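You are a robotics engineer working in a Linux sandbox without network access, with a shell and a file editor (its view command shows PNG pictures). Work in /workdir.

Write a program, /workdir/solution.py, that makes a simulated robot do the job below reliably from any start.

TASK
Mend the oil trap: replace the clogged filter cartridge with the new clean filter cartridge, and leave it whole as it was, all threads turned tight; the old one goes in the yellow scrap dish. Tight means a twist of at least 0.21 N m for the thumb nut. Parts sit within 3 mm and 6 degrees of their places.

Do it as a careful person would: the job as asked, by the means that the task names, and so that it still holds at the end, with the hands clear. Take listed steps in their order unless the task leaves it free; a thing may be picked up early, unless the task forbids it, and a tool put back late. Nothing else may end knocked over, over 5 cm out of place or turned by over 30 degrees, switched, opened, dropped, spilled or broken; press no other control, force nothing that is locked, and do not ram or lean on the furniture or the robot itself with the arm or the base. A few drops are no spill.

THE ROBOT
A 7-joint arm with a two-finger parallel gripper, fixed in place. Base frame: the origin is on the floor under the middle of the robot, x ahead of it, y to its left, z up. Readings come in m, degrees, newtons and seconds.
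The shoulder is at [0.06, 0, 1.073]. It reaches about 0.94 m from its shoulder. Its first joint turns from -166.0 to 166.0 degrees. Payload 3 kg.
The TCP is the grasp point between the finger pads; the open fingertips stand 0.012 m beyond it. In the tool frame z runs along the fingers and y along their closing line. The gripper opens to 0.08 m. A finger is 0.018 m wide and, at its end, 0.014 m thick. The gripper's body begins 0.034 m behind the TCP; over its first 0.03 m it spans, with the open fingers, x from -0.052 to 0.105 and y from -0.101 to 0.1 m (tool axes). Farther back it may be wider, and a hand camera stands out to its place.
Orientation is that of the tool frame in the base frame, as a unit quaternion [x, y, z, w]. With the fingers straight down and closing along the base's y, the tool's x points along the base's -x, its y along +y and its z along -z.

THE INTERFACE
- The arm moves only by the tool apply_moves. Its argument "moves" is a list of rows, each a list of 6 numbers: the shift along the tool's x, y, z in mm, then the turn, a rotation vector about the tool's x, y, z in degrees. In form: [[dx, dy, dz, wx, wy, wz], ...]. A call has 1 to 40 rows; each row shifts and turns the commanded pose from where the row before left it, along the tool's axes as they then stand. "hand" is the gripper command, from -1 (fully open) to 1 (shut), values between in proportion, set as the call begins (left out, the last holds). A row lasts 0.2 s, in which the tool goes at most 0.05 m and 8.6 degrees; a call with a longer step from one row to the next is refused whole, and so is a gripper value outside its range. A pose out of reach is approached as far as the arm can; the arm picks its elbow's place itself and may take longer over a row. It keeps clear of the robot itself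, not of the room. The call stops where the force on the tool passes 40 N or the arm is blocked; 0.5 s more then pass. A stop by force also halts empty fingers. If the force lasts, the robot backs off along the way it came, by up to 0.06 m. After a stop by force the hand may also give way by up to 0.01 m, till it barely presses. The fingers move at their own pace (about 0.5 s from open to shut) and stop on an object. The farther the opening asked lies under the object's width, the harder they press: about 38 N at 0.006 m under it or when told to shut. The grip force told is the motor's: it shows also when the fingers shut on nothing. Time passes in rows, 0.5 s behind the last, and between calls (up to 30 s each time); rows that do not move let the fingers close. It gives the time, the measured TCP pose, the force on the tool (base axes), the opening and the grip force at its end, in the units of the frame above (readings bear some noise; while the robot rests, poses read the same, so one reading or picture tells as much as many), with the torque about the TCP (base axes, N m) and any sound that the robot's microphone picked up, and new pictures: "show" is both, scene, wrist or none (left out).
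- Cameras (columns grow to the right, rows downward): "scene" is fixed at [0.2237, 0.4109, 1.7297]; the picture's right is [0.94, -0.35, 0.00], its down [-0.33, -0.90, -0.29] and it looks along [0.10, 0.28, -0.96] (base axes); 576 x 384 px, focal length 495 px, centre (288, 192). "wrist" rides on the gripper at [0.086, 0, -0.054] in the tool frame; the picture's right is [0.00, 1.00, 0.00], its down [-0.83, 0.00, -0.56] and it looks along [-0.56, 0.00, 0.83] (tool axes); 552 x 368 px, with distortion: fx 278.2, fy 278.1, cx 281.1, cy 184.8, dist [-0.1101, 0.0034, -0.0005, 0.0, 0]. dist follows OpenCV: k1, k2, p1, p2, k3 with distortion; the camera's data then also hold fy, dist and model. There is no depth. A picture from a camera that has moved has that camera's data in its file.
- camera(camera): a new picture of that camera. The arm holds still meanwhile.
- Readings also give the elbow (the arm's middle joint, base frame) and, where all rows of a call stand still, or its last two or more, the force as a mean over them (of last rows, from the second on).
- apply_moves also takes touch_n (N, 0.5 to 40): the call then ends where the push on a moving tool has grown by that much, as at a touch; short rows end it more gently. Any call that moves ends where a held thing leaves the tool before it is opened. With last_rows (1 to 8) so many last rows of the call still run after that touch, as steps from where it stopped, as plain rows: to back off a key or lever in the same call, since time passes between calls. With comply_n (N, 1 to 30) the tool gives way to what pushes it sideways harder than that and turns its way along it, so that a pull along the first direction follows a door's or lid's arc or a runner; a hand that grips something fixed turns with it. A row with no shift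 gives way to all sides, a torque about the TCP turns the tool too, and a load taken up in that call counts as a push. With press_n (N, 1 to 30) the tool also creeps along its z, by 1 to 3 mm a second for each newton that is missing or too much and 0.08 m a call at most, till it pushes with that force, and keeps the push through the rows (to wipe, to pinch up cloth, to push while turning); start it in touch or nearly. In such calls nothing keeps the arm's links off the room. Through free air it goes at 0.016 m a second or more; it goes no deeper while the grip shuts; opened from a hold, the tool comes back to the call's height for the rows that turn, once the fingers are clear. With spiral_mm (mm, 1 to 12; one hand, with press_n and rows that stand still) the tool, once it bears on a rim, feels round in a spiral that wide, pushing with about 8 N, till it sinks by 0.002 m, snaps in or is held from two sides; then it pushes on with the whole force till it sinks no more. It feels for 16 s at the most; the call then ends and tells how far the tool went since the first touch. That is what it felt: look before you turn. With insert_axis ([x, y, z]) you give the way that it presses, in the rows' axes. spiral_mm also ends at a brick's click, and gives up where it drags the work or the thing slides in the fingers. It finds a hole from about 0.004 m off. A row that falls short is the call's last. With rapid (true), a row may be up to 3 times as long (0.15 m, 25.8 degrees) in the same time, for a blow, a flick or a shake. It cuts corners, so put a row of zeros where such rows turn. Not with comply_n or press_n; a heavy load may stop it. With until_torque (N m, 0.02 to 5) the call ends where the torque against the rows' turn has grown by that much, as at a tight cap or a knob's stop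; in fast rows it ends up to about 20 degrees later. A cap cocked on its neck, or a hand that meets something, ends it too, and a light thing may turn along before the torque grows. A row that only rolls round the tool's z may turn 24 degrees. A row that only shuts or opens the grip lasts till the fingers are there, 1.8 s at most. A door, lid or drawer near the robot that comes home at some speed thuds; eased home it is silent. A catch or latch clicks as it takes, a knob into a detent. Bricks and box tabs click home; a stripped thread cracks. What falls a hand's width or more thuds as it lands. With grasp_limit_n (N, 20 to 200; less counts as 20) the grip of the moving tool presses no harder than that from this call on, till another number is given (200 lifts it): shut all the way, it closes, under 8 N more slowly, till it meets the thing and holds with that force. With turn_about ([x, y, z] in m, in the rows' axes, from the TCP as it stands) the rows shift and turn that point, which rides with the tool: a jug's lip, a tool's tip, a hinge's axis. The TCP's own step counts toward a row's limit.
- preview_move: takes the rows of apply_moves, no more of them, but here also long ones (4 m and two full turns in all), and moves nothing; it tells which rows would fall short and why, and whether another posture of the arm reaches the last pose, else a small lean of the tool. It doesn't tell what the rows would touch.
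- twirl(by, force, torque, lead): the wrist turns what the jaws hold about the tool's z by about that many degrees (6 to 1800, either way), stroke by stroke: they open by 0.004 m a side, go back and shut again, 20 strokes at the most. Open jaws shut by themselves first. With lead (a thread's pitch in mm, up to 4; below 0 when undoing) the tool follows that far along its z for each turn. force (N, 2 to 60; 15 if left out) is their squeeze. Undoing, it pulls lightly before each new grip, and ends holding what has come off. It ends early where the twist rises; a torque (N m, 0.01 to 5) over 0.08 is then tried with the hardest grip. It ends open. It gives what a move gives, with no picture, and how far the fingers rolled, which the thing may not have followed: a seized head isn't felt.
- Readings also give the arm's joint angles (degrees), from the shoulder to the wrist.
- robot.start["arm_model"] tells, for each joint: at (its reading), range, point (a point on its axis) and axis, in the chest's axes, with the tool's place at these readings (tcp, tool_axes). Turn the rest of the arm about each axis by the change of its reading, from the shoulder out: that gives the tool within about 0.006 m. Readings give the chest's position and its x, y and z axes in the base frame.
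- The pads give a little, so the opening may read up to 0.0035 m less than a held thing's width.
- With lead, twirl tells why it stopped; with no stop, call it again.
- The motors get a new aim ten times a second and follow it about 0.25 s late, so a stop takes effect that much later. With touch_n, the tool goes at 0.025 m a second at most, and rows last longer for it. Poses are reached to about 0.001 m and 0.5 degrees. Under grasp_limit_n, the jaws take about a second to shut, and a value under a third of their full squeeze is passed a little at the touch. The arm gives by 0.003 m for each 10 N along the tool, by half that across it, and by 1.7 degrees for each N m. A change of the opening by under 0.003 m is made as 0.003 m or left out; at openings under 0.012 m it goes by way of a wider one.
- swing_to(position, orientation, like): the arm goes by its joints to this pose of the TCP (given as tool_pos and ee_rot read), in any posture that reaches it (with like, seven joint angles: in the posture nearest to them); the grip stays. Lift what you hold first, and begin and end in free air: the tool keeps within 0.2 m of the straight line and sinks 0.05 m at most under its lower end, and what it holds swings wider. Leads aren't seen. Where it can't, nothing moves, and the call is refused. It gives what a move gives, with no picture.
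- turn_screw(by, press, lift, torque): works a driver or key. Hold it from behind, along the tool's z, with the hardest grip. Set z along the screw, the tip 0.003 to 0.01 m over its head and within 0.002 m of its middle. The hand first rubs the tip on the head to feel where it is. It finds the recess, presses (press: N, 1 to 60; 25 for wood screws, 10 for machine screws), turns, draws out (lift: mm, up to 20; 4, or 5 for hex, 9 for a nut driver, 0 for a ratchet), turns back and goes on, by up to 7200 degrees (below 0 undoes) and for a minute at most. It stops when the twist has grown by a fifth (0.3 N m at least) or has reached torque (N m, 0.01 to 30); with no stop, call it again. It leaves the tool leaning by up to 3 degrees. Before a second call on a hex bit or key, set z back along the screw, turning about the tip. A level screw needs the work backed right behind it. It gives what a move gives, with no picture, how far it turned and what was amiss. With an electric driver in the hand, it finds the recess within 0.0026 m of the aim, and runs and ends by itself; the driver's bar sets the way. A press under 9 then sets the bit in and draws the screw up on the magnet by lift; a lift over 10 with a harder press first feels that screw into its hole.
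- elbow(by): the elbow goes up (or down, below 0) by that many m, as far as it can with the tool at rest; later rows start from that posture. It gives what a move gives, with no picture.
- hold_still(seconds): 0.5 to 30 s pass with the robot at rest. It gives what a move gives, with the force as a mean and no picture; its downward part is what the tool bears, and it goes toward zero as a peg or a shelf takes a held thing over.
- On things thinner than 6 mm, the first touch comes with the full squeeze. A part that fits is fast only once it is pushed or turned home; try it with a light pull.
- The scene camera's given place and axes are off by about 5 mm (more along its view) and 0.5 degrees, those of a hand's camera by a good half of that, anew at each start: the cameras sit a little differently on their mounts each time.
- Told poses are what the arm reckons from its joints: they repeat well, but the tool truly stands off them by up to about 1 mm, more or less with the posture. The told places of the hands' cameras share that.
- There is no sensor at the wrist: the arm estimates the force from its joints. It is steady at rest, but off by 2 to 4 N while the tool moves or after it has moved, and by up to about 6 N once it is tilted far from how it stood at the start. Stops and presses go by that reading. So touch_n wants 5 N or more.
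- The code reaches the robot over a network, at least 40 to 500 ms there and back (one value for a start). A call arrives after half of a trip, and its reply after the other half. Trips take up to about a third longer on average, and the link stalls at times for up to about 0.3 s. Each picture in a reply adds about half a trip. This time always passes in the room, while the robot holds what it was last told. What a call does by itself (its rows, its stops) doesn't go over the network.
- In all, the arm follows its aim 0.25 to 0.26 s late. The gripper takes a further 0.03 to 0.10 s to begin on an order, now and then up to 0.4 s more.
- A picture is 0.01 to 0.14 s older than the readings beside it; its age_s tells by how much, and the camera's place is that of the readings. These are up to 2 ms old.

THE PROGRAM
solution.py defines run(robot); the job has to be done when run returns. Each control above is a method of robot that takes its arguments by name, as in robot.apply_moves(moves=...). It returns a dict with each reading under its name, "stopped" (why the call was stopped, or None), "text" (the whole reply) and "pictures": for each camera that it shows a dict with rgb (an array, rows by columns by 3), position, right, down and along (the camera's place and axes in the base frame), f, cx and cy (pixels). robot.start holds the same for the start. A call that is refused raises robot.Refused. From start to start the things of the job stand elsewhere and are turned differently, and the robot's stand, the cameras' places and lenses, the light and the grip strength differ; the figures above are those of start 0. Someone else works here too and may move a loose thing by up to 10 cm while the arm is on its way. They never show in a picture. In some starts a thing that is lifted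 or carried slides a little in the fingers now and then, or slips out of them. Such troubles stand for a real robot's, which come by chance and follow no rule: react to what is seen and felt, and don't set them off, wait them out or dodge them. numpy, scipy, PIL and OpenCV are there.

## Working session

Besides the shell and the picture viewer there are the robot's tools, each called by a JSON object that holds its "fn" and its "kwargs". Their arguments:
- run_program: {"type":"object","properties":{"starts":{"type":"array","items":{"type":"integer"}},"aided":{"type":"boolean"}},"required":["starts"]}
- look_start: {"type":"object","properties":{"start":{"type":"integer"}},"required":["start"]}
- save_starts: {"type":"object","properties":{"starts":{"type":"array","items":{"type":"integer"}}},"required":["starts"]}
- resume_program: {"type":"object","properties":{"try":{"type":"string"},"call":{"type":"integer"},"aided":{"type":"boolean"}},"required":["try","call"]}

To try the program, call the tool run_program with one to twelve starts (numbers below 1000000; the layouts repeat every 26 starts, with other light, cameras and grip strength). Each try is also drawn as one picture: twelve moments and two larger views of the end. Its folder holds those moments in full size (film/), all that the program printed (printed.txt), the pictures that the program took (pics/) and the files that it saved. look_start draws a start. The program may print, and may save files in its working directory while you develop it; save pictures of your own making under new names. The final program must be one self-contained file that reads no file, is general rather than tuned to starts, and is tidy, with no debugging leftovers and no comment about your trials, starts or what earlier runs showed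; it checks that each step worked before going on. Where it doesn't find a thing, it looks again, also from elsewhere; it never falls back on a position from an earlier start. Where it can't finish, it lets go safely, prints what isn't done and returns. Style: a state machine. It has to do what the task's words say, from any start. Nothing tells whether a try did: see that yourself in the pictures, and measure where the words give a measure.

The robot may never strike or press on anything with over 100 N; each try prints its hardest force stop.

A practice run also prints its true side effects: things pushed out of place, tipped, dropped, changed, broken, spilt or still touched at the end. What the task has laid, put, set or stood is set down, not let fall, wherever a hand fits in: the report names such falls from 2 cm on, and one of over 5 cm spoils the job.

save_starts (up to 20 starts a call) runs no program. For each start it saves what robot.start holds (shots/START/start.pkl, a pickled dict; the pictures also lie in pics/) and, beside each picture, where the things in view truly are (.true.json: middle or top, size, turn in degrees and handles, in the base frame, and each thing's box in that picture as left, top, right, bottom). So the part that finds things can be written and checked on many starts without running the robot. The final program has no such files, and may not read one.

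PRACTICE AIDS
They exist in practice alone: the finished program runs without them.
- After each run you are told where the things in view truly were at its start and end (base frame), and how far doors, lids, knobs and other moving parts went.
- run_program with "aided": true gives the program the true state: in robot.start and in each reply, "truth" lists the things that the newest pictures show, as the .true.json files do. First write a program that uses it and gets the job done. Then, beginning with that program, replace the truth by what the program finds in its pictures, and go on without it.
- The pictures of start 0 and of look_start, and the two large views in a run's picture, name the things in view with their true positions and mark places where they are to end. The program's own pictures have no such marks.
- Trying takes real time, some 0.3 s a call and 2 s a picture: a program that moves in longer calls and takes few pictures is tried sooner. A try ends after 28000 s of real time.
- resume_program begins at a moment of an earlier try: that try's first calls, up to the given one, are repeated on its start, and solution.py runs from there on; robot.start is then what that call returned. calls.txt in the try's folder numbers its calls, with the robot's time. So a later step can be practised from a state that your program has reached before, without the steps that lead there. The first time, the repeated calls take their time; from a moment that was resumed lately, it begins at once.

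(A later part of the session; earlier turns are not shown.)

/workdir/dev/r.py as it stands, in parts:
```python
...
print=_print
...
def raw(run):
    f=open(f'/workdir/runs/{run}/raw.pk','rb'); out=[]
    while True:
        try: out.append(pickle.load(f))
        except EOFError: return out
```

```bash
cd /workdir; cat src/i_nuts.py src/j_job.py; cat dev/hooks.py dev/r.py dev/lg
```

```text
# ------------------------------------------------------------------ the nuts

STROKE_ROLLS = (-75, 165)  # a stroke turns the hand from one of these rolls to the other
STROKE = STROKE_ROLLS[1] - STROKE_ROLLS[0]
TIGHTENING_TORQUES = (0.3, 0.3, 0.3, 0.27, 0.27, 0.24)  # N m, all above the 0.21 asked for; less if the fingers slip


def height_of(nut):
    """How far above its seat a nut is on its stud."""
    return (nut.local - nut.seat)[2, 3]


class Threads:
    """Turns the thumb nuts stroke by stroke, and follows their height with the hand's camera."""

    def __init__(self, handling):
        self.handling = handling
        self.arm, self.bench, self.eyes = handling.arm, handling.bench, handling.eyes
        self.seats_gauged = set()

    def reach_round(self, nut, roll):
        self.handling.reach_round(nut, lambda: [self.bench.grip(nut, azimuth(nut.middle) + roll, 0)])

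    def swing(self, nut, roll):
        """Opens the fingers and turns them round the nut."""
        self.arm.fingers(nut.width + 0.012, then=self.arm.rolling(roll - self.arm.roll))

    def gauge(self, nut, rolls):
        """Measures a nut from both ends of a stroke, and centres the fingers on it."""
        looks = []
        for roll in rolls:
            self.swing(nut, roll)
            looks.append((self.eyes.view(), self.eyes.blockers(nut)))
        pose = self.eyes.gauge(looks, nut)
        if pose is None:
            raise Trouble(f"the {nut.name} does not show on its stud")
        shift = (pose - nut.pose)[:3, 3]
        self.bench.trap.put(frame(shift * (1, 1, 0)) @ self.bench.trap.pose)
        nut.local = raised(nut.local, shift[2])
        if nut.name not in self.seats_gauged:
            self.seats_gauged.add(nut.name)
            nut.seat = nut.local
        self.arm.go(self.bench.grip_like(nut, self.arm.aim))

    def stroke(self, nut, degrees, press=0.0):
        """Grips the nut and turns it, anticlockwise from above, along its thread."""
        rise, push = degrees / 360 * THREAD_PITCH, [[0.0, 0.0, 1000 * press, 0.0, 0.0, 0.0]] * bool(press)
        free = self.arm.fingers(0, then=push + self.arm.rolling(degrees, rise) + list(np.negative(push).tolist()))
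        if not free or not self.handling.grasps(nut):
            self.arm.fingers(nut.opening)
            raise Trouble(f"the {nut.name} does not turn")
        nut.local = raised(nut.local, rise)

    def comes_off(self, nut):
        """Pulls lightly at the gripped nut."""
        start, height = self.arm.aim, self.arm.pose[2, 3]
        self.arm.send(rows_between(start, raised(start, 0.003), 0.002))
        if self.arm.pose[2, 3] - height > 0.0022:
            return True
        self.arm.send(rows_between(self.arm.aim, start, 0.002))
        return False

    def undo(self, nut):
        """Turns a nut off its stud and ends with it in the hand."""
        self.reach_round(nut, STROKE_ROLLS[1])
        for count in range(18):
            if count % 3:
                self.swing(nut, STROKE_ROLLS[0])
            else:
                self.gauge(nut, STROKE_ROLLS[::-1])
            self.stroke(nut, STROKE)
            in_hand = inverse(self.arm.pose) @ nut.pose
            if height_of(nut) > THREAD_LENGTH and self.comes_off(nut):
                nut.holder, nut.local = self.arm, in_hand
                return
        self.arm.fingers(nut.opening)
        raise Trouble(f"the {nut.name} does not come off its thread")

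    def run_down(self, nut, height):
        """Turns a nut down its stud to a height above its seat; it is pressed until the thread has taken."""
        self.reach_round(nut, STROKE_ROLLS[0])
        taken = False
        for count in range(24):
            if count % 3 and taken:
                self.swing(nut, STROKE_ROLLS[1])
            else:
                self.gauge(nut, STROKE_ROLLS)
                taken = height_of(nut) < THREAD_LENGTH - THREAD_PITCH / 2
            degrees = (height_of(nut) - height) / THREAD_PITCH * 360
            if degrees > 20:
                self.stroke(nut, -min(degrees, STROKE), 0.0 if taken else 0.0015)
            if degrees <= STROKE:
                return self.arm.fingers(nut.opening)
        self.arm.fingers(nut.opening)
        raise Trouble(f"the {nut.name} does not go down its thread")

    def tighten(self, nut):
        """Turns a nut on until the wrist feels the torque."""
        self.reach_round(nut, STROKE_ROLLS[0])
        for torque in TIGHTENING_TORQUES:
            self.gauge(nut, STROKE_ROLLS)
            reply = self.arm.robot.twirl(by=180, lead=1000 * THREAD_PITCH, torque=torque, force=15)
            self.arm.note(reply)
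            self.arm.aim = self.arm.pose
            if "rose to the torque" in reply["text"] and height_of(nut) < 2 * THREAD_PITCH:
                nut.local = nut.seat
                return self.swing(nut, np.clip(self.arm.roll, *STROKE_ROLLS))
        self.swing(nut, 0)
        raise Trouble(f"the {nut.name} has not come tight")


# ------------------------------------------------------------------- the job

STUD_REACH = 0.797  # the upright hand can turn a nut up to this far from the shoulder
ATTEMPTS = 5  # at each step


class State(Enum):
    SURVEY = "find the things"
    CALIBRATE = "measure the trap"
    READY_CARTRIDGE = "stand the clean cartridge within reach"
    BRING_TRAP_NEAR = "bring the trap within reach"
    UNDO_NUTS = "take off the thumb nuts"
    LIFT_BAR = "take off the clamp bar"
    LIFT_BOWL = "take off the bowl"
    SCRAP_CLOGGED = "put the clogged cartridge in the scrap dish"
    FIT_CLEAN = "fit the clean cartridge"
    FIT_BOWL = "fit the bowl"
    FIT_BAR = "fit the clamp bar"
    FIT_NUTS = "screw on the thumb nuts"
    TIGHTEN = "tighten the thumb nuts"
    PUT_TRAP_BACK = "put the trap back"
    INSPECT = "check the work"
    RECOVER = "recover"
    GIVE_UP = "give up"
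    DONE = "done"


STEPS = list(State)[:list(State).index(State.RECOVER)]


class Job:
    """The state machine. Each state has a method of its name, which gives the next state."""

    def __init__(self, robot):
        self.robot, self.handling = robot, Handling(robot)
        self.arm, self.bench, self.eyes = self.handling.arm, self.handling.bench, self.handling.eyes
        self.threads = Threads(self.handling)
        self.state = self.step = State.SURVEY
        self.failures = dict.fromkeys(STEPS, 0)
        self.trap_home = None

    def advance(self):
        if self.state in STEPS:
            self.step = self.state
        try:
            self.state = getattr(self, self.state.name.lower())()
        except (Trouble, self.robot.Refused) as trouble:
            print(f"Trying to {self.step.value}: {trouble}.")
            self.failures[self.step] += 1
            self.state = State.RECOVER if self.failures[self.step] < ATTEMPTS else State.GIVE_UP

    def survey(self):
        bench, eyes = self.bench, self.eyes
        self.arm.note(self.robot.hold_still(seconds=0.5))
        self.arm.aim = start = self.arm.pose
        for swing in (0, 25, -25):
            if swing:
                axes = tool_axes(azimuth(start[:3, 3]) + swing)
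                self.arm.go(frame(SHOULDER - 0.4 * axes[:, 0], axes))
            view = eyes.view("scene")
            if bench.board.pose is not None or eyes.find_board(view):
                for thing in (bench.trap, bench.dish, bench.clean):
                    if thing.pose is None:
                        eyes.spot(view, thing, bench.board.middle, 0.4)
            if all(thing.pose is not None for thing in bench.things):
                break
        if bench.board.pose is None:
            raise Trouble("the board is not to be found")
        if bench.trap.pose is None:
            self.handling.seek(bench.trap)
        return State.CALIBRATE

    def calibrate(self):
        trap, looks = self.bench.trap, []
        from_scene = trap.pose
        self.arm.fingers(FULL_OPENING)
        for roll in (-60, 60, 175):
            self.handling.travel(drawn_in(frame((*trap.middle[:2], BOARD_TOP + 0.172),
                                                tool_axes(azimuth(trap.middle) + roll))))
            view = self.eyes.view()
            if not self.eyes.spot(view, trap):
                self.handling.seek(trap)
                raise Trouble("the trap is not where it was")
            looks.append((view, trap.pose))
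        if not self.eyes.calibrate(looks):
            raise Trouble("the views of the trap do not agree")
        shift = (trap.pose - from_scene)[:3, 3] * (1, 1, 0)
        if length(shift) < 0.025:
            self.eyes.align_scene(shift)
        for thing in (self.bench.dish, self.bench.clean):
            if thing.pose is None:
                self.handling.seek(thing)
        return State.READY_CARTRIDGE

    def ready_cartridge(self):
        for _ in range(4):
            if self.handling.held is None and self.bench.handy(self.bench.clean):
                return State.BRING_TRAP_NEAR
            self.handling.shift(self.bench.clean)
        raise Trouble("the clean cartridge does not come to stand")

    def carry_trap(self, place):
        """Carries the whole trap by its bar."""
        trap = self.bench.trap
        self.handling.carry_low(trap, place, lambda: (grip for grip in self.bench.grips(trap)
                                                      if in_reach(place @ inverse(trap.pose) @ grip)))

    def bring_trap_near(self):
        bench = self.bench
        if self.trap_home is None:
            self.trap_home = bench.trap.pose
        if bench.stud_reach(bench.trap.pose) > STUD_REACH:
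            self.carry_trap(bench.trap_place())
        if bench.stud_reach(bench.trap.pose) > STUD_REACH:
            raise Trouble("a thumb nut is still out of reach")
        return State.UNDO_NUTS

    def undo_nuts(self):
        for nut in self.bench.nuts:
            if nut.holder is self.bench.trap:
                self.threads.undo(nut)
            if nut.holder is self.arm:
                self.handling.park(nut)
        return State.LIFT_BAR

    def take_off(self, part):
        if part.holder is not None:
            self.handling.pick(part)
            self.handling.park(part)

    def lift_bar(self):
        self.take_off(self.bench.bar)
        self.bench.bar.outlined = False
        return State.LIFT_BOWL

    def lift_bowl(self):
        self.take_off(self.bench.bowl)
        return State.SCRAP_CLOGGED

    def scrapped(self):
        bench = self.bench
        return bench.clogged.holder is None and bench.inside(bench.dish, bench.clogged.middle) > 0.015

    def scrap_clogged(self):
        bench = self.bench
        if not self.scrapped():
            self.handling.fetch(bench.clogged, bench.dish_places)
            self.handling.set_down(bench.clogged, bench.dish_places, bench.dish)
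        if not self.scrapped():
            raise Trouble("the clogged cartridge is not in the dish")
        return State.FIT_CLEAN

    def fit_clean(self):
        self.handling.seat(self.bench.clean, entry=0.018, push=20)
        return State.FIT_BOWL

    def fit_bowl(self):
        self.handling.seat(self.bench.bowl, entry=BLOCK_TOP - RECESS_FLOOR)
        return State.FIT_BAR

    def fit_bar(self):
        self.handling.seat(self.bench.bar, entry=STUD_TOP - BAR_SEAT)
        return State.FIT_NUTS

    def fit_nuts(self):
        for nut in self.bench.nuts[::-1]:
            self.handling.seat(nut, entry=STUD_TOP - NUT_SEAT, rest=THREAD_LENGTH)
            if height_of(nut) > 0.0005:
                self.threads.run_down(nut, 0.00025)
        return State.TIGHTEN

    def tighten(self):
        for nut in (*self.bench.nuts, self.bench.nuts[0]):
            self.threads.tighten(nut)
        return State.PUT_TRAP_BACK

    def put_trap_back(self):
        trap = self.bench.trap
        if not close_by(trap.pose, self.trap_home, 0.01, 6) and self.bench.way_is_free(trap, self.trap_home):
            self.carry_trap(self.trap_home)
        return State.INSPECT

    def inspect(self):
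        bench, handling = self.bench, self.handling
        for thing in (bench.dish, bench.clogged):
            handling.seek(thing)
        if not self.scrapped():
            self.step = State.SCRAP_CLOGGED
            raise Trouble("the clogged cartridge is no longer in the dish")
        handling.seek(bench.trap)
        view = self.eyes.view()
        for part in (bench.bar, *bench.nuts):
            if not self.eyes.see_seated(view, part):
                raise Trouble(f"the {part.name} does not show in its place")
        print("The oil trap is mended, and the clogged cartridge is in the scrap dish.")
        return State.DONE

    def recover(self):
        """Takes stock after a mishap, and goes back to the step that it came in."""
        handling, held = self.handling, self.handling.held
        self.arm.aim = self.arm.pose
        if held and not handling.grasps(held):
            handling.trace(held)
        elif held is self.bench.trap:
            handling.put_down_here(held)
        self.arm.feel(handling.hover(self.arm.aim), 2 * GUARD_FORCE)
        return self.step

    def give_up(self):
        """Sets down what the hand holds, draws the hand back, and tells what is left to do."""
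        handling, held = self.handling, self.handling.held
        self.arm.aim = self.arm.pose
        with suppress(Trouble, self.robot.Refused):
            if held and held is not self.bench.trap and handling.grasps(held):
                handling.park(held)
        with suppress(Trouble, self.robot.Refused):
            if handling.held and handling.grasps(held):
                handling.put_down_here(held)
            self.arm.fingers(max(self.arm.width, held.opening if held else NUT.span * 3))
            self.arm.feel(handling.hover(self.arm.aim, LOOKOUT_HEIGHT), 2 * GUARD_FORCE)
        print("Not done:", "; ".join(step.value for step in STEPS[STEPS.index(self.step):]) + ".")
        return State.DONE


def run(robot):
    job = Job(robot)
    while job.state is not State.DONE:
        job.advance()


# ---------------------------------------------------------------- DEV HOOKS
import pickle, time, os, traceback
np.set_printoptions(precision=1, suppress=True, linewidth=200)
TRUE = {'scrap dish': 'yellow scrap dish', 'oil trap': 'oil trap base', 'clean cartridge': 'clean filter cartridge',
        'clogged cartridge': 'clogged filter cartridge', 'bowl': 'trap bowl', 'clamp bar': 'clamp bar',
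        'first thumb nut': 'thumb nut', 'second thumb nut': 'thumb nut'}
class Dev: n = 0; t = 0; truth = []; job = None; last = {}; pic = None
def log(*a):
    with open('log.txt', 'a') as f: print(f'[{Dev.n} {Dev.t:.0f}]', *a, file=f)
def resid(thing, pose=None):
    pose = thing.pose if pose is None else pose
    ts = [t for t in Dev.truth if t['name'] == TRUE.get(thing.name)]
    if pose is None or not ts: return 'at %s' % (None if pose is None else pose[:3, 3] * 1e3)
    m = carry(pose, thing.shape.middle)
    if 'top' in ts[0]: m = pose[:3, 3] + UP * DISH_FLOOR
    t = min(ts, key=lambda t: length(m - t.get('centre', t.get('top'))))
    e = (m - t.get('centre', t.get('top'))) * 1e3
    s = f"err {e} tilt {lean(pose):.1f}/{t.get('tilt')}"
    if not thing.shape.round: s += f" dyaw {wrap(bearing(pose[:3, 0]) - t['yaw'], 180):.1f}"
    if thing.shape is NUT: s += f" yaw {t['yaw']}"
    if thing.holder is Dev.job.arm: s += f" tool-err {Dev.job.arm.pose[:3, :3].T @ e} local {thing.local[:3, 3] * 1e3}"
    return s
def snapshot(job):
    b = job.bench
    things = {t.name: dict({k: v for k, v in vars(t).items() if k in ('local', 'seat', 'fallen', 'outlined')},
                           holder=None if t.holder is None else getattr(t.holder, 'name', 'arm')) for t in b.things + [b.board]}
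    plain = lambda o: {k: v for k, v in vars(o).items() if v is None or isinstance(v, (np.ndarray, float, int, set, str))}
    return dict(things=things, corr=dict(job.eyes.corrections), eyes=plain(job.eyes), arm=plain(job.arm), job=plain(job),
                threads=plain(job.threads), state=job.state.name, step=job.step.name, truth=Dev.truth, n=Dev.n)
def restore(job, s, folder):
    b = job.bench; by = {t.name: t for t in b.things + [b.board]}; by['arm'] = job.arm; by[None] = None
    for name, d in s['things'].items(): vars(by[name]).update(dict(d, holder=by[d['holder']]))
    job.eyes.corrections = dict(s['corr'])
    for o, k in ((job.eyes, 'eyes'), (job.arm, 'arm'), (job, 'job'), (job.threads, 'threads')): vars(o).update(s[k])
    job.state, job.step = State[s['state']], State[s['step']]
    if os.path.exists(folder + '/mat.pkl'):
        for picture, pose in pickle.load(open(folder + '/mat.pkl', 'rb')):
            v = View(picture); v.pose = pose; v.picture = picture; b.mat_views.append(v)
def watch(o):
    "logs true things that are not where the program thinks"
    b, arm = Dev.job.bench, Dev.job.arm
    if Dev.job.eyes.depth_doubt or 'tool_pos' not in o: return
    tool = frame(o['tool_pos'], Rotation.from_quat(o['ee_rot']).as_matrix())
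    for thing in b.things:
        ts = [t for t in Dev.truth if t['name'] == TRUE[thing.name]]
        if thing.pose is None or not ts: continue
        carried = thing.holder is arm or thing.holder is not None and thing.holder.holder is arm
        if carried and thing.holder is not arm: continue
        pose = tool @ thing.local if carried else thing.pose
        m = carry(pose, thing.shape.middle) if thing is not b.dish else pose[:3, 3] + UP * DISH_FLOOR
        t = min(ts, key=lambda t: length(m - t.get('centre', t.get('top'))))
        e = (t.get('centre', t.get('top')) - m) * 1e3
        if thing.shape is NUT and len(ts) < 2 and length(e) > 30: continue
        now = np.r_[tool[:3, :3].T @ e if carried else e, t.get('tilt', 0) - lean(pose)]
        was = Dev.last.get(thing.name, np.zeros(4))
        if length(now - was) > (2.2 if carried else 4) and length(now) > 2.2: log('!! TRUE', thing.name, 'in hand' if carried else 'at rest', now, t.get('centre'), t.get('tilt'), t.get('yaw'))
        if length(now - was) > (2.2 if carried else 4): Dev.last[thing.name] = now
class Proxy:
    def __init__(s, robot): s.robot, s.start, s.Refused = robot, robot.start, robot.Refused
    def __getattr__(s, name):
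        def call(**kw):
            Dev.n += 1
            try: o = getattr(s.robot, name)(**kw)
            except s.Refused as e: log('REFUSED', name, e); raise
            Dev.t = o.get('time_s', Dev.t); Dev.truth = o.get('truth', Dev.truth)
            with open('raw.pk', 'ab') as f: pickle.dump((Dev.n, name, kw, {k: v for k, v in o.items() if k != 'pictures'}), f)
            watch(o)
            if name == 'camera': Dev.pic = o['pictures'][kw['camera']]
            else:
                std = ('time_s', 'tool_pos', 'ee_rot', 'wrist_force', 'moment', 'width', 'grip_force', 'joint angles', 'elbow', 'chest position', 'chest axes', "joints allow a turn about the tool's z of", 'mean force', 'truth')
                rows = kw.pop('moves', [])
                log('  .', name[:5], len(rows), np.sum(rows, 0) if rows else '', {k: np.round(v, 2).tolist() for k, v in kw.items()}, '->', np.array(o.get('tool_pos', 0)) * 1e3, 'F', o.get('wrist_force'), 'w', o.get('width'),
                    [l[:150] for l in o['text'].split('\n') if l.split(':')[0] not in std])
            return o
        return call
def hook(cls, name, describe):
    inner = getattr(cls, name)
    def outer(self, *a, **k):
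        t0 = time.process_time(); r = inner(self, *a, **k); d = describe(self, r, *a, **k)
        if d is not None: log(name, d, '(%.1fs)' % (time.process_time() - t0))
        return r
    setattr(cls, name, outer)
def saved(eyes, view, camera='wrist'):
    view.picture = Dev.pic
    pickle.dump(dict(snapshot(Dev.job), camera=camera), open(f'v_{Dev.n:03d}.pkl', 'wb'))
def bested(eyes, r, view, thing, *a, **k): Dev.last.setdefault('best', []).append(round(float(r[0]), 2))
def supports(): return Dev.last.pop('best', [])
def install():
    hook(Eyes, 'view', saved); hook(Eyes, 'best', bested)
    hook(Eyes, 'spot', lambda s, r, view, thing, *a, **k: f'{thing.name} {r:.2f} {supports()} {resid(thing)}')
    hook(Eyes, 'see_held', lambda s, r, view, thing: f'{thing.name} {r} {supports()} {resid(thing)}')
    hook(Eyes, 'see_seated', lambda s, r, view, thing, *a: f'{thing.name} {r} {supports()} {resid(thing)}')
    hook(Eyes, 'calibrate', lambda s, r, looks: f'{r} {np.array(row_between(np.eye(4), s.corrections["wrist"])).round(2).tolist()} {resid(s.bench.trap)}')
    hook(Threads, 'gauge', lambda s, r, nut, *a: f'{nut.name} height {height_of(nut) * 1e3:.2f} {resid(nut)}')
    hook(Handling, 'clasp', lambda s, r, thing: f'{thing.name} w {s.arm.width} {resid(thing)}')
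    hook(Handling, 'lower', lambda s, r, thing, *a: f'{thing.name} above {r * 1e3:.1f} {resid(thing)}')
    hook(Handling, 'let_go', lambda s, r, thing, *a: f'{thing.name} {resid(thing)}')
    hook(Handling, 'seek', lambda s, r, thing, *a: f'{thing.name} {resid(thing)}')
def run(robot):
    install(); Dev.truth = robot.start.get('truth', []); t0 = time.time()
    job = Dev.job = Job(Proxy(robot)); mats = 0
    if RESUME and robot.start['time_s'] > 0:
        s = pickle.load(open(RESUME, 'rb')); restore(job, s, os.path.dirname(RESUME)); Dev.n = s['n']
    try:
        while job.state is not State.DONE and job.state.name != STOP:
            log('=====', job.state.name); pickle.dump(snapshot(job), open(f'st_{Dev.n:03d}_{job.state.name}.pkl', 'wb'))
            if len(job.bench.mat_views) != mats:
                mats = len(job.bench.mat_views); pickle.dump([(v.picture, v.pose) for v in job.bench.mat_views], open('mat.pkl', 'wb'))
            job.advance()
    except Exception:
        print(traceback.format_exc()[-900:]); log(traceback.format_exc())
    print(f'calls {Dev.n} sim {Dev.t:.0f}s real {time.time() - t0:.0f}s cpu {time.process_time():.0f}s')
_print = print
def print(*a, **k):
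    if 'file' not in k: log('PRINT', *a)
    _print(*a, **k)
"offline replay: J,v = at('020_start3', 18)"
import sys,os,subprocess; sys.path.insert(0,'/workdir/dev')
import pickle,glob,json,time,numpy as np,cv2
src=''.join(open(f).read() for f in sorted(glob.glob('/workdir/src/*.py')))+open('/workdir/dev/hooks.py').read()
exec(compile(src,'prog','exec'),globals())
print=_print
np.set_printoptions(precision=2,suppress=True,linewidth=200)
class FakeRobot:
    start=dict(tool_pos=[0,0,1],ee_rot=[0,1,0,0],width=0.08); start['joint angles']=[0]*7
    class Refused(Exception): pass
def at(run,n):
    d=f'/workdir/runs/{run}'; s=pickle.load(open(f'{d}/v_{n:03d}.pkl','rb')); J=Dev.job=Job(FakeRobot()); restore(J,s,d); Dev.truth=s['truth']
    vs=views(run); f=sorted(glob.glob(f'{d}/pics/*.json'),key=lambda f:int(os.path.basename(f).split('_')[0]))[vs.index(n)-len(vs)]
    P=json.load(open(f)); P['rgb']=cv2.imread(f[:-4]+'png')[:,:,::-1]
    v=View(P); v.raw=P['rgb']; v.told=v.pose.copy(); v.pose=v.pose@J.eyes.corrections[s['camera']]; v.truth=s['truth']
    return J,v
def views(run): return sorted(int(os.path.basename(f)[2:-4]) for f in glob.glob(f'/workdir/runs/{run}/v_*.pkl'))
def true_pose(thing):
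    ts=[t for t in Dev.truth if t['name']==TRUE[thing.name]]
    if not ts: return None
    t=min(ts,key=lambda t:length(thing.middle-t.get('centre',t.get('top'))))
    return upright(*(np.array(t['centre'])-thing.shape.middle),t['yaw'])
def draw(sightings,x,scale=3,im=None):
    v=sightings[0].view
    if im is None: im=cv2.resize(v.raw[:,:,::-1].copy(),None,fx=scale,fy=scale,interpolation=cv2.INTER_CUBIC)
    for s in sightings:
        m=s.misfit(x); px=s.view.pixels(carry(s.placed(x),s.points))
        for p,e,t in zip(px,m,s.trust):
            cv2.circle(im,tuple(int(round(c*16)) for c in (p+0.5)*scale-0.5),16,(0,255,0) if abs(e)<0.7 and t>0.4 else (0,255,255) if abs(e)<1.5 and t>0.2 else (0,0,255),-1,cv2.LINE_AA,4)
    return im
def overlay(v,shape,pose,bl=(),scale=3,im=None):
    I=inverse(v.pose); s=Sighting(v,shape,lambda x:I@pose,[(a,I@b) for a,b in bl]); s.measure(0,2)
    return draw([s],0,scale,im=im)
def cut(im,v,p,r=70,scale=3):
    c=np.clip(v.project(np.array(p)),r,[v.rgb.shape[1]-r,v.rgb.shape[0]-r]).astype(int)
    return im[(c[1]-r)*scale:(c[1]+r)*scale,(c[0]-r)*scale:(c[0]+r)*scale]
def sheet(ims,cols,out='/tmp/a.png'):
    H=max(i.shape[0] for i in ims);W=max(i.shape[1] for i in ims)
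    ims=[np.pad(i,((0,H-i.shape[0]),(0,W-i.shape[1]),(0,0))) for i in ims]
    while len(ims)%cols: ims.append(ims[0]*0)
    cv2.imwrite(out,np.vstack([np.hstack(ims[i:i+cols]) for i in range(0,len(ims),cols)]))
def raw(run):
    f=open(f'/workdir/runs/{run}/raw.pk','rb'); out=[]
    while True:
        try: out.append(pickle.load(f))
        except EOFError: return out
#!/bin/bash
# lg run from to [all]
awk -v a=$2 -v b=$3 -v all=$4 '{n=substr($1,2)+0} n>=a && n<=b && (all!="" || $3!=".")' /workdir/runs/$1/log.txt | sed -e 's/  */ /g' -e 's/tilt 0.0\/0 //' -e 's/ ([0-9.]*s)$//' -e "s/'grasp_limit_n'/gl/" -e 's/ \[\]$//' -e 's/thumb nut/nut/' | cut -c1-${W:-200}
```

```bash
cd /workdir; W=190 dev/lg 023_start0 0 70 | head -60; echo; W=200 dev/lg 023_start18 0 40 all | head -40
```

```text
[0 0] ===== SURVEY
[2 1] spot oil trap 0.84 [0.93, 0.84] err [-5.7 0.8 -0.5] dyaw 0.8
[2 1] spot scrap dish 1.05 [1.05] err [-5.9 -1.8 0. ] tilt 0.0/None dyaw 0.3
[2 1] spot clean cartridge 0.64 [0.64] err [-4.9 4. -0.1] tilt 90.0/90
[2 1] ===== CALIBRATE
[5 10] spot oil trap 0.96 [0.74, 0.96] err [-2.3 1.3 1.2] dyaw 0.5
[7 14] spot oil trap 0.94 [0.26, 0.94] err [-1.5 -2.6 1.6] dyaw 0.6
[9 19] spot oil trap 0.94 [0.93, 0.94] err [ 1.8 -0.3 2. ] dyaw 0.6
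[9 19] calibrate True [-3.01, -0.27, 2.52, -0.01, 0.35, 0.09] err [-0.8 -0.5 -0.5] dyaw 0.6
[9 19] ===== READY_CARTRIDGE
[12 24] spot clean cartridge 1.07 [1.07] err [-0.1 -0.2 -0.1] tilt 90.0/90
[15 32] spot clean cartridge 1.13 [1.13] err [-0.5 -0.1 -0.1] tilt 90.0/90
[16 33] clasp clean cartridge w 0.0371 err [-0.6 -0.6 -0.1] tilt 90.0/90 tool-err [-0.5 0.6 -0.1] local [-31.3 0.1 -12.9]
[18 53] see_held clean cartridge True [0.95, 0.97] err [-0.8 -0.8 0.7] tilt 89.7/90 tool-err [ 1.2 0.6 -0.3] local [-30.8 -0.3 -13.3]
[20 62] PRINT Trying to stand the clean cartridge within reach: nothing bears the clean cartridge.
[20 62] ===== RECOVER
[21 69] ===== READY_CARTRIDGE
[23 86] see_held clean cartridge True [0.93, 0.94] err [-0.4 0.3 0.7] tilt 90.1/90 tool-err [ 0.1 0.5 -0.7] local [-30.9 -0.1 -13.5]
[25 95] PRINT Trying to stand the clean cartridge within reach: nothing bears the clean cartridge.
[25 95] ===== RECOVER
[26 102] ===== READY_CARTRIDGE
[28 118] see_held clean cartridge True [0.95, 0.97] err [-0.3 -0.5 1.2] tilt 90.1/90 tool-err [ 0.9 0.1 -0.9] local [-30.6 0.2 -13.4]
[30 127] PRINT Trying to stand the clean cartridge within reach: nothing bears the clean cartridge.
[30 127] ===== RECOVER
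[31 134] ===== READY_CARTRIDGE
[33 150] see_held clean cartridge True [0.95, 0.96] err [-0.8 -0.2 0.4] tilt 89.6/90 tool-err [ 0.5 0.7 -0.3] local [-30.8 -0.2 -13.1]
[35 159] PRINT Trying to stand the clean cartridge within reach: nothing bears the clean cartridge.
[35 159] ===== RECOVER
[36 167] ===== READY_CARTRIDGE
[38 182] see_held clean cartridge True [0.93, 0.95] err [-0.2 0.1 0.3] tilt 90.1/90 tool-err [ 0.1 0.3 -0.3] local [-30.8 -0.3 -13.4]
[40 192] PRINT Trying to stand the clean cartridge within reach: nothing bears the clean cartridge.
[40 192] ===== GIVE_UP
[42 205] !! TRUE clean cartridge at rest [ 0.2 -0.7 -702.8 -2.1] [0.29, 0.377, 0.024] 88 -13.0
[43 206] !! TRUE clean cartridge at rest [ 8.2 30.3 -707.8 -1.1] [0.298, 0.408, 0.019] 89 -14.0
[45 219] PRINT Not done: stand the clean cartridge within reach; bring the trap within reach; take off the nuts; take off the clamp bar; take off the bowl; put the clogged cartridge in the s
[45 219] PRINT calls 45 sim 219s real 322s cpu 96s

[0 0] ===== SURVEY
[1 1] . hold_ 0 {'seconds': 0.5} -> [-192.5 362.5 1106.1] F [-0.1, -0.1, -0.1] w 0.0801
[2 1] spot oil trap 0.82 [0.93, 0.82] err [ 9. 2.9 -0.5] dyaw -0.3
[2 1] spot scrap dish 1.04 [1.04] err [9.8 2.6 0. ] tilt 0.0/None dyaw -0.3
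[2 1] spot clean cartridge 1.08 [1.08] err [ 9.9 1.7 -0. ]
[2 1] ===== CALIBRATE
[3 6] . apply 1 [0. 0. 0. 0. 0. 0.] {'hand': -1.0, gl: 200} -> [-192.5 362.5 1106.1] F [0.2, 0.1, 0.0] w 0.0801
[4 10] . apply 18 [-479.4 283. 206.1 0. 0. -14.9] {} -> [ 4.6 513.3 1014.4] F [-1.0, -1.1, -1.1] w 0.0801 ["out of reach, approached as far as the arm can: row 9 (row 9: the arm would meet the robot's
[5 11] . apply 34 [-275.9 141.5 113.9 0. -0.2 -8.5] {} -> [ 4.3 513.1 1014.5] F [-0.9, -1.0, -1.0] w 0.0801 ["out of reach, approached as far as the arm can: row 1 (row 1: the arm would meet the robot
[5 11] PRINT Trying to measure the trap: the arm did not get where it was sent (out of reach).
[5 11] ===== RECOVER
[6 12] . apply 2 [0. 0. 0. 0. 0. 0.] {'touch_n': 22} -> [ 4.3 513.1 1014.5] F [-0.9, -1.2, -1.1] w 0.0801
[6 12] ===== CALIBRATE
[7 13] . apply 1 [0. 0. 0. 0. 0. 0.] {'hand': -1.0, gl: 200} -> [ 4.3 513.1 1014.5] F [-0.9, -1.2, -0.9] w 0.0801
[8 14] . apply 10 [-275.5 142.9 114.1 0.1 -0.2 -8.5] {} -> [ 4.3 513.1 1014.5] F [-1.0, -1.0, -1.0] w 0.0801 ["out of reach, approached as far as the arm can: row 1 (row 1: the arm would meet the robo
[9 14] . apply 34 [-276.2 141.5 114.1 0.1 -0.2 -8.5] {} -> [ 4.3 513.1 1014.5] F [-0.9, -1.0, -0.9] w 0.0801 ["out of reach, approached as far as the arm can: row 1 (row 1: the arm would meet the robo
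[9 14] PRINT Trying to measure the trap: the arm did not get where it was sent (out of reach).
[9 14] ===== RECOVER
[10 15] . apply 2 [0. 0. 0. 0. 0. 0.] {'touch_n': 22} -> [ 4.3 513.1 1014.5] F [-0.9, -0.9, -1.1] w 0.0801
[10 15] ===== CALIBRATE
[11 16] . apply 1 [0. 0. 0. 0. 0. 0.] {'hand': -1.0, gl: 200} -> [ 4.3 513.1 1014.5] F [-0.9, -0.9, -0.9] w 0.0801
[12 17] . apply 10 [-275.5 142.9 114.1 0.1 -0.2 -8.5] {} -> [ 4.3 513.1 1014.5] F [-0.8, -1.0, -1.1] w 0.0801 ["out of reach, approached as far as the arm can: row 1 (row 1: the arm would meet the rob
[13 18] . apply 34 [-276.2 141.5 114.1 0.1 -0.2 -8.5] {} -> [ 4.3 513.1 1014.5] F [-1.0, -1.1, -0.9] w 0.0801 ["out of reach, approached as far as the arm can: row 1 (row 1: the arm would meet the rob
[13 18] PRINT Trying to measure the trap: the arm did not get where it was sent (out of reach).
[13 18] ===== RECOVER
[14 19] . apply 2 [0. 0. 0. 0. 0. 0.] {'touch_n': 22} -> [ 4.3 513.1 1014.5] F [-0.9, -1.0, -1.1] w 0.0801
[14 19] ===== CALIBRATE
[15 20] . apply 1 [0. 0. 0. 0. 0. 0.] {'hand': -1.0, gl: 200} -> [ 4.3 513.1 1014.5] F [-0.9, -1.0, -1.1] w 0.0801
[16 20] . apply 10 [-275.5 142.9 114.1 0.1 -0.2 -8.5] {} -> [ 4.3 513.1 1014.5] F [-1.0, -1.0, -1.0] w 0.0801 ["out of reach, approached as far as the arm can: row 1 (row 1: the arm would meet the rob
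[17 21] . apply 34 [-276.2 141.5 114.1 0.1 -0.2 -8.5] {} -> [ 4.3 513.1 1014.5] F [-0.9, -0.8, -0.8] w 0.0801 ["out of reach, approached as far as the arm can: row 1 (row 1: the arm would meet the rob
[17 21] PRINT Trying to measure the trap: the arm did not get where it was sent (out of reach).
[17 21] ===== RECOVER
[18 22] . apply 2 [0. 0. 0. 0. 0. 0.] {'touch_n': 22} -> [ 4.3 513.1 1014.5] F [-0.9, -1.0, -0.9] w 0.0801
[18 22] ===== CALIBRATE
[19 23] . apply 1 [0. 0. 0. 0. 0. 0.] {'hand': -1.0, gl: 200} -> [ 4.3 513.1 1014.5] F [-1.0, -1.1, -1.0] w 0.0801
[20 24] . apply 10 [-275.5 142.9 114.1 0.1 -0.2 -8.5] {} -> [ 4.3 513.1 1014.5] F [-0.8, -1.0, -1.2] w 0.0801 ["out of reach, approached as far as the arm can: row 1 (row 1: the arm would meet the rob
[21 25] . apply 34 [-276.2 141.5 114.1 0.1 -0.2 -8.5] {} -> [ 4.3 513.1 1014.5] F [-0.9, -1.0, -1.1] w 0.0801 ["out of reach, approached as far as the arm can: row 1 (row 1: the arm would meet the rob
[21 25] PRINT Trying to measure the trap: the arm did not get where it was sent (out of reach).
[21 25] ===== GIVE_UP
[22 25] REFUSED apply_moves -1.0025 is not a number from -1 to 1
```

```bash
cd /workdir; grep -n "PRINT\|!! TRUE" runs/023_start11/log.txt | cut -c1-200 | head -20; for s in 2 4 7 9 22; do echo == $s; grep "PRINT\|!! TRUE" runs/023_start$s/log.txt | cut -c1-170; done
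```

```text
16:[10 24] !! TRUE clean cartridge at rest [-6.7 -6.6  8.   0. ] [0.708, 0.581, 0.753] 0 -162.0
88:[80 179] !! TRUE first thumb nut in hand [ 0.  -0.6  2.1 -0.1] [0.308, 0.568, 0.874] 0 -16.0
301:[256 550] PRINT Trying to screw on the thumb nuts: the second thumb nut does not stay where it is seen.
326:[278 601] PRINT Trying to screw on the thumb nuts: the second thumb nut does not stay where it is seen.
351:[300 652] PRINT Trying to screw on the thumb nuts: the second thumb nut does not stay where it is seen.
376:[322 704] PRINT Trying to screw on the thumb nuts: the second thumb nut does not stay where it is seen.
401:[344 754] PRINT Trying to screw on the thumb nuts: the second thumb nut does not stay where it is seen.
406:[347 769] PRINT Not done: screw on the thumb nuts; tighten the thumb nuts; put the trap back; check the work.
407:[347 769] PRINT calls 347 sim 769s real 954s cpu 46s
== 2
[10 25] !! TRUE scrap dish at rest [-3.1  4.4  0.  -0. ] None None 0.0
[20 48] !! TRUE clean cartridge in hand [4.  0.2 6.  0.9] [0.572, 0.586, 0.886] 1 55.0
[21 48] !! TRUE clean cartridge in hand [ 67.6  -0.5 119.6  -0.1] [0.572, 0.585, 0.753] 0 46.0
[21 48] PRINT Trying to stand the clean cartridge within reach: something is in the way of the clean cartridge.
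[165 355] !! TRUE clogged cartridge in hand [0.6 0.6 8.1 1. ] [0.32, 0.636, 0.802] 1 -13.0
[185 394] !! TRUE clean cartridge in hand [ 1.6  0.7 -1.3  0.8] [0.321, 0.635, 0.893] 1 85.0
[400 828] PRINT The oil trap is mended, and the clogged cartridge is in the scrap dish.
[400 828] PRINT calls 400 sim 828s real 1217s cpu 37s
== 4
[14 34] !! TRUE clean cartridge at rest [-68.   46.5   0.    0. ] [0.476, 0.729, 0.753] 0 -109.0
[420 794] PRINT The oil trap is mended, and the clogged cartridge is in the scrap dish.
[420 794] PRINT calls 420 sim 794s real 1230s cpu 46s
== 7
[61 129] !! TRUE oil trap at rest [-5.   1.8  0.5  1. ] [0.361, 0.656, 0.787] 1 4.0
[61 129] !! TRUE clogged cartridge at rest [-5.   1.8  1.   1. ] [0.361, 0.656, 0.781] 1 4.0
[61 129] !! TRUE bowl at rest [-5.   1.8  1.   1. ] [0.361, 0.656, 0.789] 1 4.0
[61 129] !! TRUE clamp bar at rest [-4.   1.8  1.   1. ] [0.362, 0.656, 0.828] 1 4.0
[61 129] !! TRUE first thumb nut at rest [-4.2  2.5  1.4  1. ] [0.306, 0.652, 0.849] 1 3.0
[61 129] !! TRUE second thumb nut at rest [-3.8  2.   0.5  1. ] [0.418, 0.661, 0.841] 1 4.0
[392 727] !! TRUE clogged cartridge at rest [-3.   0.8 -0.  -0. ] [0.161, 0.772, 0.757] 0 21.0
[394 727] PRINT The oil trap is mended, and the clogged cartridge is in the scrap dish.
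[394 727] PRINT calls 394 sim 727s real 1124s cpu 39s
== 9
[404 829] PRINT The oil trap is mended, and the clogged cartridge is in the scrap dish.
[404 829] PRINT calls 404 sim 829s real 1244s cpu 37s
== 22
[23 54] PRINT Trying to stand the clean cartridge within reach: something is in the way of the clean cartridge.
[75 163] !! TRUE first thumb nut at rest [ 0.8 -0.4  4.2 -0. ] [0.364, 0.646, 0.853] 0 -123.0
[416 861] PRINT The oil trap is mended, and the clogged cartridge is in the scrap dish.
[416 861] PRINT calls 416 sim 861s real 1371s cpu 44s
```

```bash
cd /workdir; cat > /tmp/q1.py <<'E'
exec(open('/workdir/dev/r.py').read())
for n,name,kw,o in raw('023_start18')[:5]:
    if name!='camera': print(n,name,o['text'][:900]); print()
E
python3 /tmp/q1.py; W=190 dev/lg 023_start11 230 262; W=190 dev/lg 023_start22 10 34 all
```

```text
1 hold_still time_s: 1.1
tool_pos: [-0.1925, 0.3625, 1.1061]
ee_rot: [0.0, 1.0, 0.0, 0.0]
wrist_force: [-0.1, -0.1, -0.1]
mean force: [-0.01, -0.01, 0.01]
moment: [0.01, -0.02, 0.0]
width: 0.0801
grip_force: 0.1
joint angles: [55.1, -42.4, 57.9, 132.1, 35.9, 76.7, 95.3]
elbow: [-0.101, -0.108, 1.3362]
chest position: [-0.0, -0.0, 1.0728]
chest axes: [[1.0, 0.0, 0.0], [0.0, 1.0, 0.0], [0.0, 0.0, 1.0]]

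3 apply_moves time_s: 6.5
tool_pos: [-0.1925, 0.3625, 1.1061]
ee_rot: [0.0, 1.0, 0.0, 0.0]
wrist_force: [0.2, 0.1, 0.0]
mean force: [0.01, 0.02, 0.01]
moment: [-0.02, 0.01, -0.01]
width: 0.0801
grip_force: 0.1
joint angles: [55.1, -42.4, 57.9, 132.1, 35.9, 76.7, 95.3]
elbow: [-0.101, -0.108, 1.3362]
joints allow a turn about the tool's z of: [40.0, -90.0]
chest position: [-0.0, -0.0, 1.0728]
chest axes: [[1.0, 0.0, 0.0], [0.0, 1.0, 0.0], [0.0, 0.0, 1.0]]

4 apply_moves time_s: 10.0
tool_pos: [0.0046, 0.5133, 1.0144]
ee_rot: [-0.056, 0.998, 0.0, -0.002]
wrist_force: [-1.0, -1.1, -1.1]
moment: [0.13, -0.14, 0.13]
width: 0.0801
grip_force: 0.1
joint angles: [-6.7, -84.0, 73.1, 122.5, 75.8, 100.9, 42.1]
elbow: [-0.2401, 0.1151, 1.1301]
out of reach, approached as far as the arm can: row 9 (row 9: the arm would meet the robot's body; short by 0.033 m and 1.0 degrees)
joints allow a turn about the tool's z of: [50.0, -10.0]
chest position: [-0.0, -0.0, 1.0728]
chest axes: [[1.0, -0.0001, 0.0], [0.0001, 1.0, 0.0], [0.0, 0.0, 1.0]]

5 apply_moves time_s: 10.9
tool_pos: [0.0043, 0.5131, 1.0145]
ee_rot: [-0.056, 0.998, 0.001, -0.002]
wrist_force: [-0.9, -1.0, -1.0]
moment: [0.11, -0.13, 0.12]
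width: 0.0801
grip_force: 0.0
joint angles: [-6.6, -84.0, 73.1, 122.6, 75.8, 100.8, 42.2]
elbow: [-0.241, 0.1139, 1.13]
out of reach, approached as far as the arm can: row 1 (row 1: the arm would meet the robot's body; short by 0.01 m and 0.0 degrees)
joints allow a turn about the tool's z of: [50.0, -10.0]
chest position: [-0.0, -0.0, 1.0728]
chest axes: [[1.0, 0.0, 0.0], [0.0, 1.0, 0.0], [0.0, 0.0, 1.0]]

[230 492] see_held clamp bar True [0.83, 0.83] err [-0. 0.7 0.5] tilt 0.2/0 dyaw -0.5 tool-err [ 0.3 0.7 -0.5] local [ 1. 0.4 13.2]
[230 492] spot oil trap 1.18 [1.18] err [-0.2 0.6 -0.5] dyaw -0.3
[232 497] lower clamp bar above -0.0 err [ 0.3 -0.1 -0. ] tilt 0.2/0 dyaw -0.1 tool-err [-0.3 -0. 0. ] local [ 1. 0.4 13.2]
[235 500] spot oil trap 1.17 [1.17] err [-0.2 0.5 -0.5] dyaw -0.3
[235 500] see_seated clamp bar True [0.89] err [-0.2 -0.5 0. ] dyaw -0.3
[235 500] let_go clamp bar err [-0.2 -0.5 0. ] dyaw -0.3
[235 500] ===== FIT_NUTS
[238 509] spot second nut 1.06 [1.06] err [0. 0.9 0.5] yaw 109.0
[241 517] spot second nut 0.00 [0.47, 0.47, 0.43] err [0. 0.9 0.5] yaw 109.0
[243 520] spot second nut 1.11 [1.11] err [0.1 0.8 0.5] yaw 109.0
[246 528] spot second nut 0.00 [0.54, 0.53, 0.41] err [0.1 0.8 0.5] yaw 109.0
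[248 531] spot second nut 1.06 [1.06] err [-0.4 1. 0.5] yaw 109.0
[251 539] spot second nut 0.00 [0.48, 0.52, 0.44] err [-0.4 1. 0.5] yaw 109.0
[253 542] spot second nut 1.11 [1.11] err [0.2 0.7 0.5] yaw 109.0
[256 550] spot second nut 0.00 [0.55, 0.55, 0.55] err [0.2 0.7 0.5] yaw 109.0
[256 550] PRINT Trying to screw on the nuts: the second thumb nut does not stay where it is seen.
[256 550] ===== RECOVER
[257 558] ===== FIT_NUTS
[260 560] spot second nut 1.10 [1.1] err [-0.2 1. 0.5] yaw 109.0
[10 23] . apply 1 [0. 0. 0. 0. 0. 0.] {'hand': -0.3, gl: 200} -> [417.4 644.3 899.9] F [0.1, -0.4, -0.3] w 0.052
[11 29] . apply 29 [ 83.1 -86.6 -5. 63.7 -39.7 175.1] {} -> [612.9 679. 897.4] F [-1.0, 0.7, -0.7] w 0.052
[12 29] spot clean cartridge 1.43 [1.43] err [-0.3 -0.6 -0. ]
[13 30] . apply 1 [ 0.5 1.4 -0.4 0. -0.1 0.1] {} -> [612.5 679.6 897. ] F [0.0, 1.1, -0.5] w 0.052
[14 36] . apply 26 [78.9 0.2 93.5 0. -0.1 0.1] {'touch_n': 11} -> [611.2 678.4 774.7] F [-0.1, 0.5, 0.4] w 0.052
[15 36] spot clean cartridge 1.06 [1.06] err [-0.1 -0.2 -0. ]
[16 38] . apply 1 [0. 0. 0. 0. 0. 0.] {'hand': 1.0, gl: 25} -> [611. 678.6 774.9] F [-0.5, 0.8, -0.3] w 0.0374
[16 38] clasp clean cartridge w 0.0374 err [ 0.1 0.7 -0. ] tool-err [-0.4 0.5 0.4] local [29.3 -0. 36.7]
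[17 45] . apply 19 [ 158.4 257.6 -316.9 -15.1 -0.5 -17.9] {} -> [214.3 547.4 912.9] F [0.1, 0.5, -0.2] w 0.0374
[18 46] . apply 1 [-2.2 -0.1 -0.7 0.2 0.2 -0.2] {} -> [214.1 549.3 915.6] F [0.1, -0.5, -1.3] w 0.0374
[19 46] see_held clean cartridge True [1.13, 1.14] err [0. 0. 0.1] tilt 0.3/0 tool-err [-0.1 -0. -0.1] local [28.6 -0.2 36.7]
[20 47] . apply 1 [ 0.5 -0.3 -0.4 -0.1 0.1 0.1] {} -> [214.1 548.2 915.6] F [0.0, 0.6, -0.5] w 0.0374
[21 52] . apply 36 [ 96.3 -0.1 113.6 -0.2 0. 0. ] {'touch_n': 7} -> [214.6 549.1 821.2] F [-0.6, 1.1, -0.4] w 0.0374 ['out of reach, approached as far as the arm can: row 20 (row 20: joint 6
[22 53] . apply 16 [36.1 -0.2 41.1 -0.3 0.1 0.1] {'touch_n': 7} -> [214.3 549.9 817.7] F [-0.4, 0.1, -0.7] w 0.0374 ['out of reach, approached as far as the arm can: row 2 (row 2: joint 6 at
[23 54] . apply 16 [34.2 -0.9 38.1 -0.1 -0.4 -0.1] {'touch_n': 7} -> [214.4 549.8 814.7] F [0.3, 1.3, 0.4] w 0.0374 ['out of reach, approached as far as the arm can: row 2 (row 2: joint 6 at
[23 54] lower clean cartridge above 40.2 err [0.2 0.4 0.2] tilt 0.4/0 tool-err [-0.5 -0. 0.1] local [28.6 -0.2 36.7]
[23 54] PRINT Trying to stand the clean cartridge within reach: something is in the way of the clean cartridge.
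[23 54] ===== RECOVER
[24 59] . apply 21 [-64.1 0. -76.7 -0. 0. 0. ] {'touch_n': 22} -> [214.7 550.5 913.6] F [-0.1, 0.7, -1.3] w 0.0374
[24 59] ===== READY_CARTRIDGE
[25 63] . apply 4 [ -41.1 -117.9 34.1 7.5 -0.4 8.9] {} -> [345.1 548.5 914.2] F [-0.1, 0.9, -0.1] w 0.0374
[26 63] see_held clean cartridge True [1.18, 1.18] err [0.2 0.4 0.2] tilt 0.3/0 tool-err [-0.5 0. 0.1] local [28.6 0.1 37.3]
[27 65] . apply 1 [ 0.4 0. -0.3 0. 0.2 0.2] {} -> [344.8 548.9 914.3] F [-0.6, 1.2, 0.5] w 0.0374
[28 73] . apply 36 [ 95.2 -0.1 112.5 -0. -0.1 -0. ] {'touch_n': 7} -> [344.2 549. 774.9] F [-0.1, 1.5, 1.1] w 0.0374 ["stopped in row 36: the force on the tool changed by as much as was aske
[28 73] lower clean cartridge above -0.1 err [ 0.2 0.8 -0.1] tilt 0.1/0 tool-err [-0.6 0.2 0.6] local [28.6 0.1 37.3]
[29 74] . apply 1 [0. 0. 0. 0. 0. 0.] {'hand': -0.3, gl: 200} -> [344.2 549. 774.9] F [0.1, 1.5, 0.5] w 0.0525
[30 76] . apply 7 [-78.9 -0.2 -93.7 0. 0. -0. ] {} -> [344.4 548.7 897. ] F [-1.3, 1.5, -0.5] w 0.0525
[31 76] spot clean cartridge 1.50 [1.5] err [ 0.1 0.2 -0. ]
[31 76] let_go clean cartridge err [ 0.1 0.2 -0. ]
[31 76] ===== BRING_TRAP_NEAR
[31 76] ===== UNDO_NUTS
[32 77] . apply 1 [0. 0. 0. 0. 0. 0.] {'hand': -0.05, gl: 200} -> [344.3 548.7 896.9] F [-1.2, 1.4, -0.5] w 0.0424
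[33 83] . apply 27 [ -18.8 -58. 38.1 -58.1 40. -158.7] {} -> [363.5 647.1 880.3] F [-0.2, 0.6, 0.7] w 0.0424
[34 83] spot oil trap 0.96 [0.96] err [-0.8 -0.4 -0.5] dyaw -0.1
```

```bash
cd /workdir; W=250 dev/lg 023_start0 10 24 all; ls runs/023_start0 runs/023_start0/pics | head -60
```

```text
[10 21] . apply 1 [0. 0. 0. 0. 0. 0.] {'hand': -0.3, gl: 200} -> [324.8 669.7 899.9] F [1.6, -0.8, -1.0] w 0.0519
[11 24] . apply 12 [187.2 179.5 54.1 -12. 20. 67.9] {} -> [600.6 616.3 882. ] F [0.2, 0.7, 0.3] w 0.0519
[12 24] spot clean cartridge 1.07 [1.07] err [-0.1 -0.2 -0.1] tilt 90.0/90
[13 25] . apply 1 [ 0.4 2.8 0.1 0.6 0. -1.8] {} -> [600.8 613. 883.2] F [0.3, 2.3, -0.9] w 0.0519
[14 32] . apply 30 [-49.2 -0.1 135.1 0. -0. -0. ] {'touch_n': 11} -> [601.6 612.7 737.7] F [0.9, 0.6, -1.1] w 0.0519
[15 32] spot clean cartridge 1.13 [1.13] err [-0.5 -0.1 -0.1] tilt 90.0/90
[16 33] . apply 1 [0. 0. 0. 0. 0. 0.] {'hand': 1.0, gl: 25} -> [601.3 612.8 737.5] F [0.5, 0.7, -0.7] w 0.0371
[16 33] clasp clean cartridge w 0.0371 err [-0.6 -0.6 -0.1] tilt 90.0/90 tool-err [-0.5 0.6 -0.1] local [-31.3 0.1 -12.9]
[17 53] . apply 20 [ 48.6 342.6 -138.7 -34.7 0.1 95.1] {} -> [296.6 367.1 884.8] F [0.4, 0.5, 0.4] w 0.0371
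[18 53] see_held clean cartridge True [0.95, 0.97] err [-0.8 -0.8 0.7] tilt 89.7/90 tool-err [ 1.2 0.6 -0.3] local [-30.8 -0.3 -13.3]
[19 54] . apply 1 [-0.4 0.4 -0.2 -0.1 -0.2 -0.1] {} -> [297. 367.3 884.8] F [0.2, -0.1, 0.5] w 0.0371
[20 62] . apply 37 [-53.4 0.4 146.5 0.1 0.1 0.1] {'touch_n': 7} -> [296.5 367. 729. ] F [-0.5, -1.1, 1.6] w 0.0371
[20 62] PRINT Trying to stand the clean cartridge within reach: nothing bears the clean cartridge.
[20 62] ===== RECOVER
[21 69] . apply 33 [ 53.1 0.2 -146.2 0. 0. -0. ] {'touch_n': 22} -> [296. 366.3 885.8] F [-0.4, -0.7, -1.3] w 0.0371
[21 69] ===== READY_CARTRIDGE
[22 86] . apply 1 [1.2 9.9 1.1 0. 0. 0.1] {} -> [286.2 367. 885.6] F [0.9, -0.4, 1.0] w 0.0371
[23 86] see_held clean cartridge True [0.93, 0.94] err [-0.4 0.3 0.7] tilt 90.1/90 tool-err [ 0.1 0.5 -0.7] local [-30.9 -0.1 -13.5]
[24 87] . apply 1 [-0.3 -0.2 -0.1 0. 0.1 -0. ] {} -> [287. 368.1 885.2] F [0.3, -0.7, 1.3] w 0.0371
runs/023_start0:
calls.txt
film
film.png
log.txt
mat.pkl
pics
printed.txt
raw.pk
solution.py
st_000_SURVEY.pkl
st_002_CALIBRATE.pkl
st_009_READY_CARTRIDGE.pkl
st_020_RECOVER.pkl
st_021_READY_CARTRIDGE.pkl
st_025_RECOVER.pkl
st_026_READY_CARTRIDGE.pkl
st_030_RECOVER.pkl
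st_031_READY_CARTRIDGE.pkl
st_035_RECOVER.pkl
st_036_READY_CARTRIDGE.pkl
st_040_GIVE_UP.pkl
v_002.pkl
v_005.pkl
v_007.pkl
v_009.pkl
v_012.pkl
v_015.pkl
v_018.pkl
v_023.pkl
v_028.pkl
v_033.pkl
v_038.pkl

runs/023_start0/pics:
000_scene.json
000_scene.png
000_wrist.json
000_wrist.png
002_scene.json
002_scene.png
006_wrist.json
006_wrist.png
009_wrist.json
009_wrist.png
011_wrist.json
011_wrist.png
015_wrist.json
015_wrist.png
019_wrist.json
019_wrist.png
023_wrist.json
023_wrist.png
031_wrist.json
031_wrist.png
039_wrist.json
039_wrist.png
047_wrist.json
047_wrist.png
054_wrist.json
```

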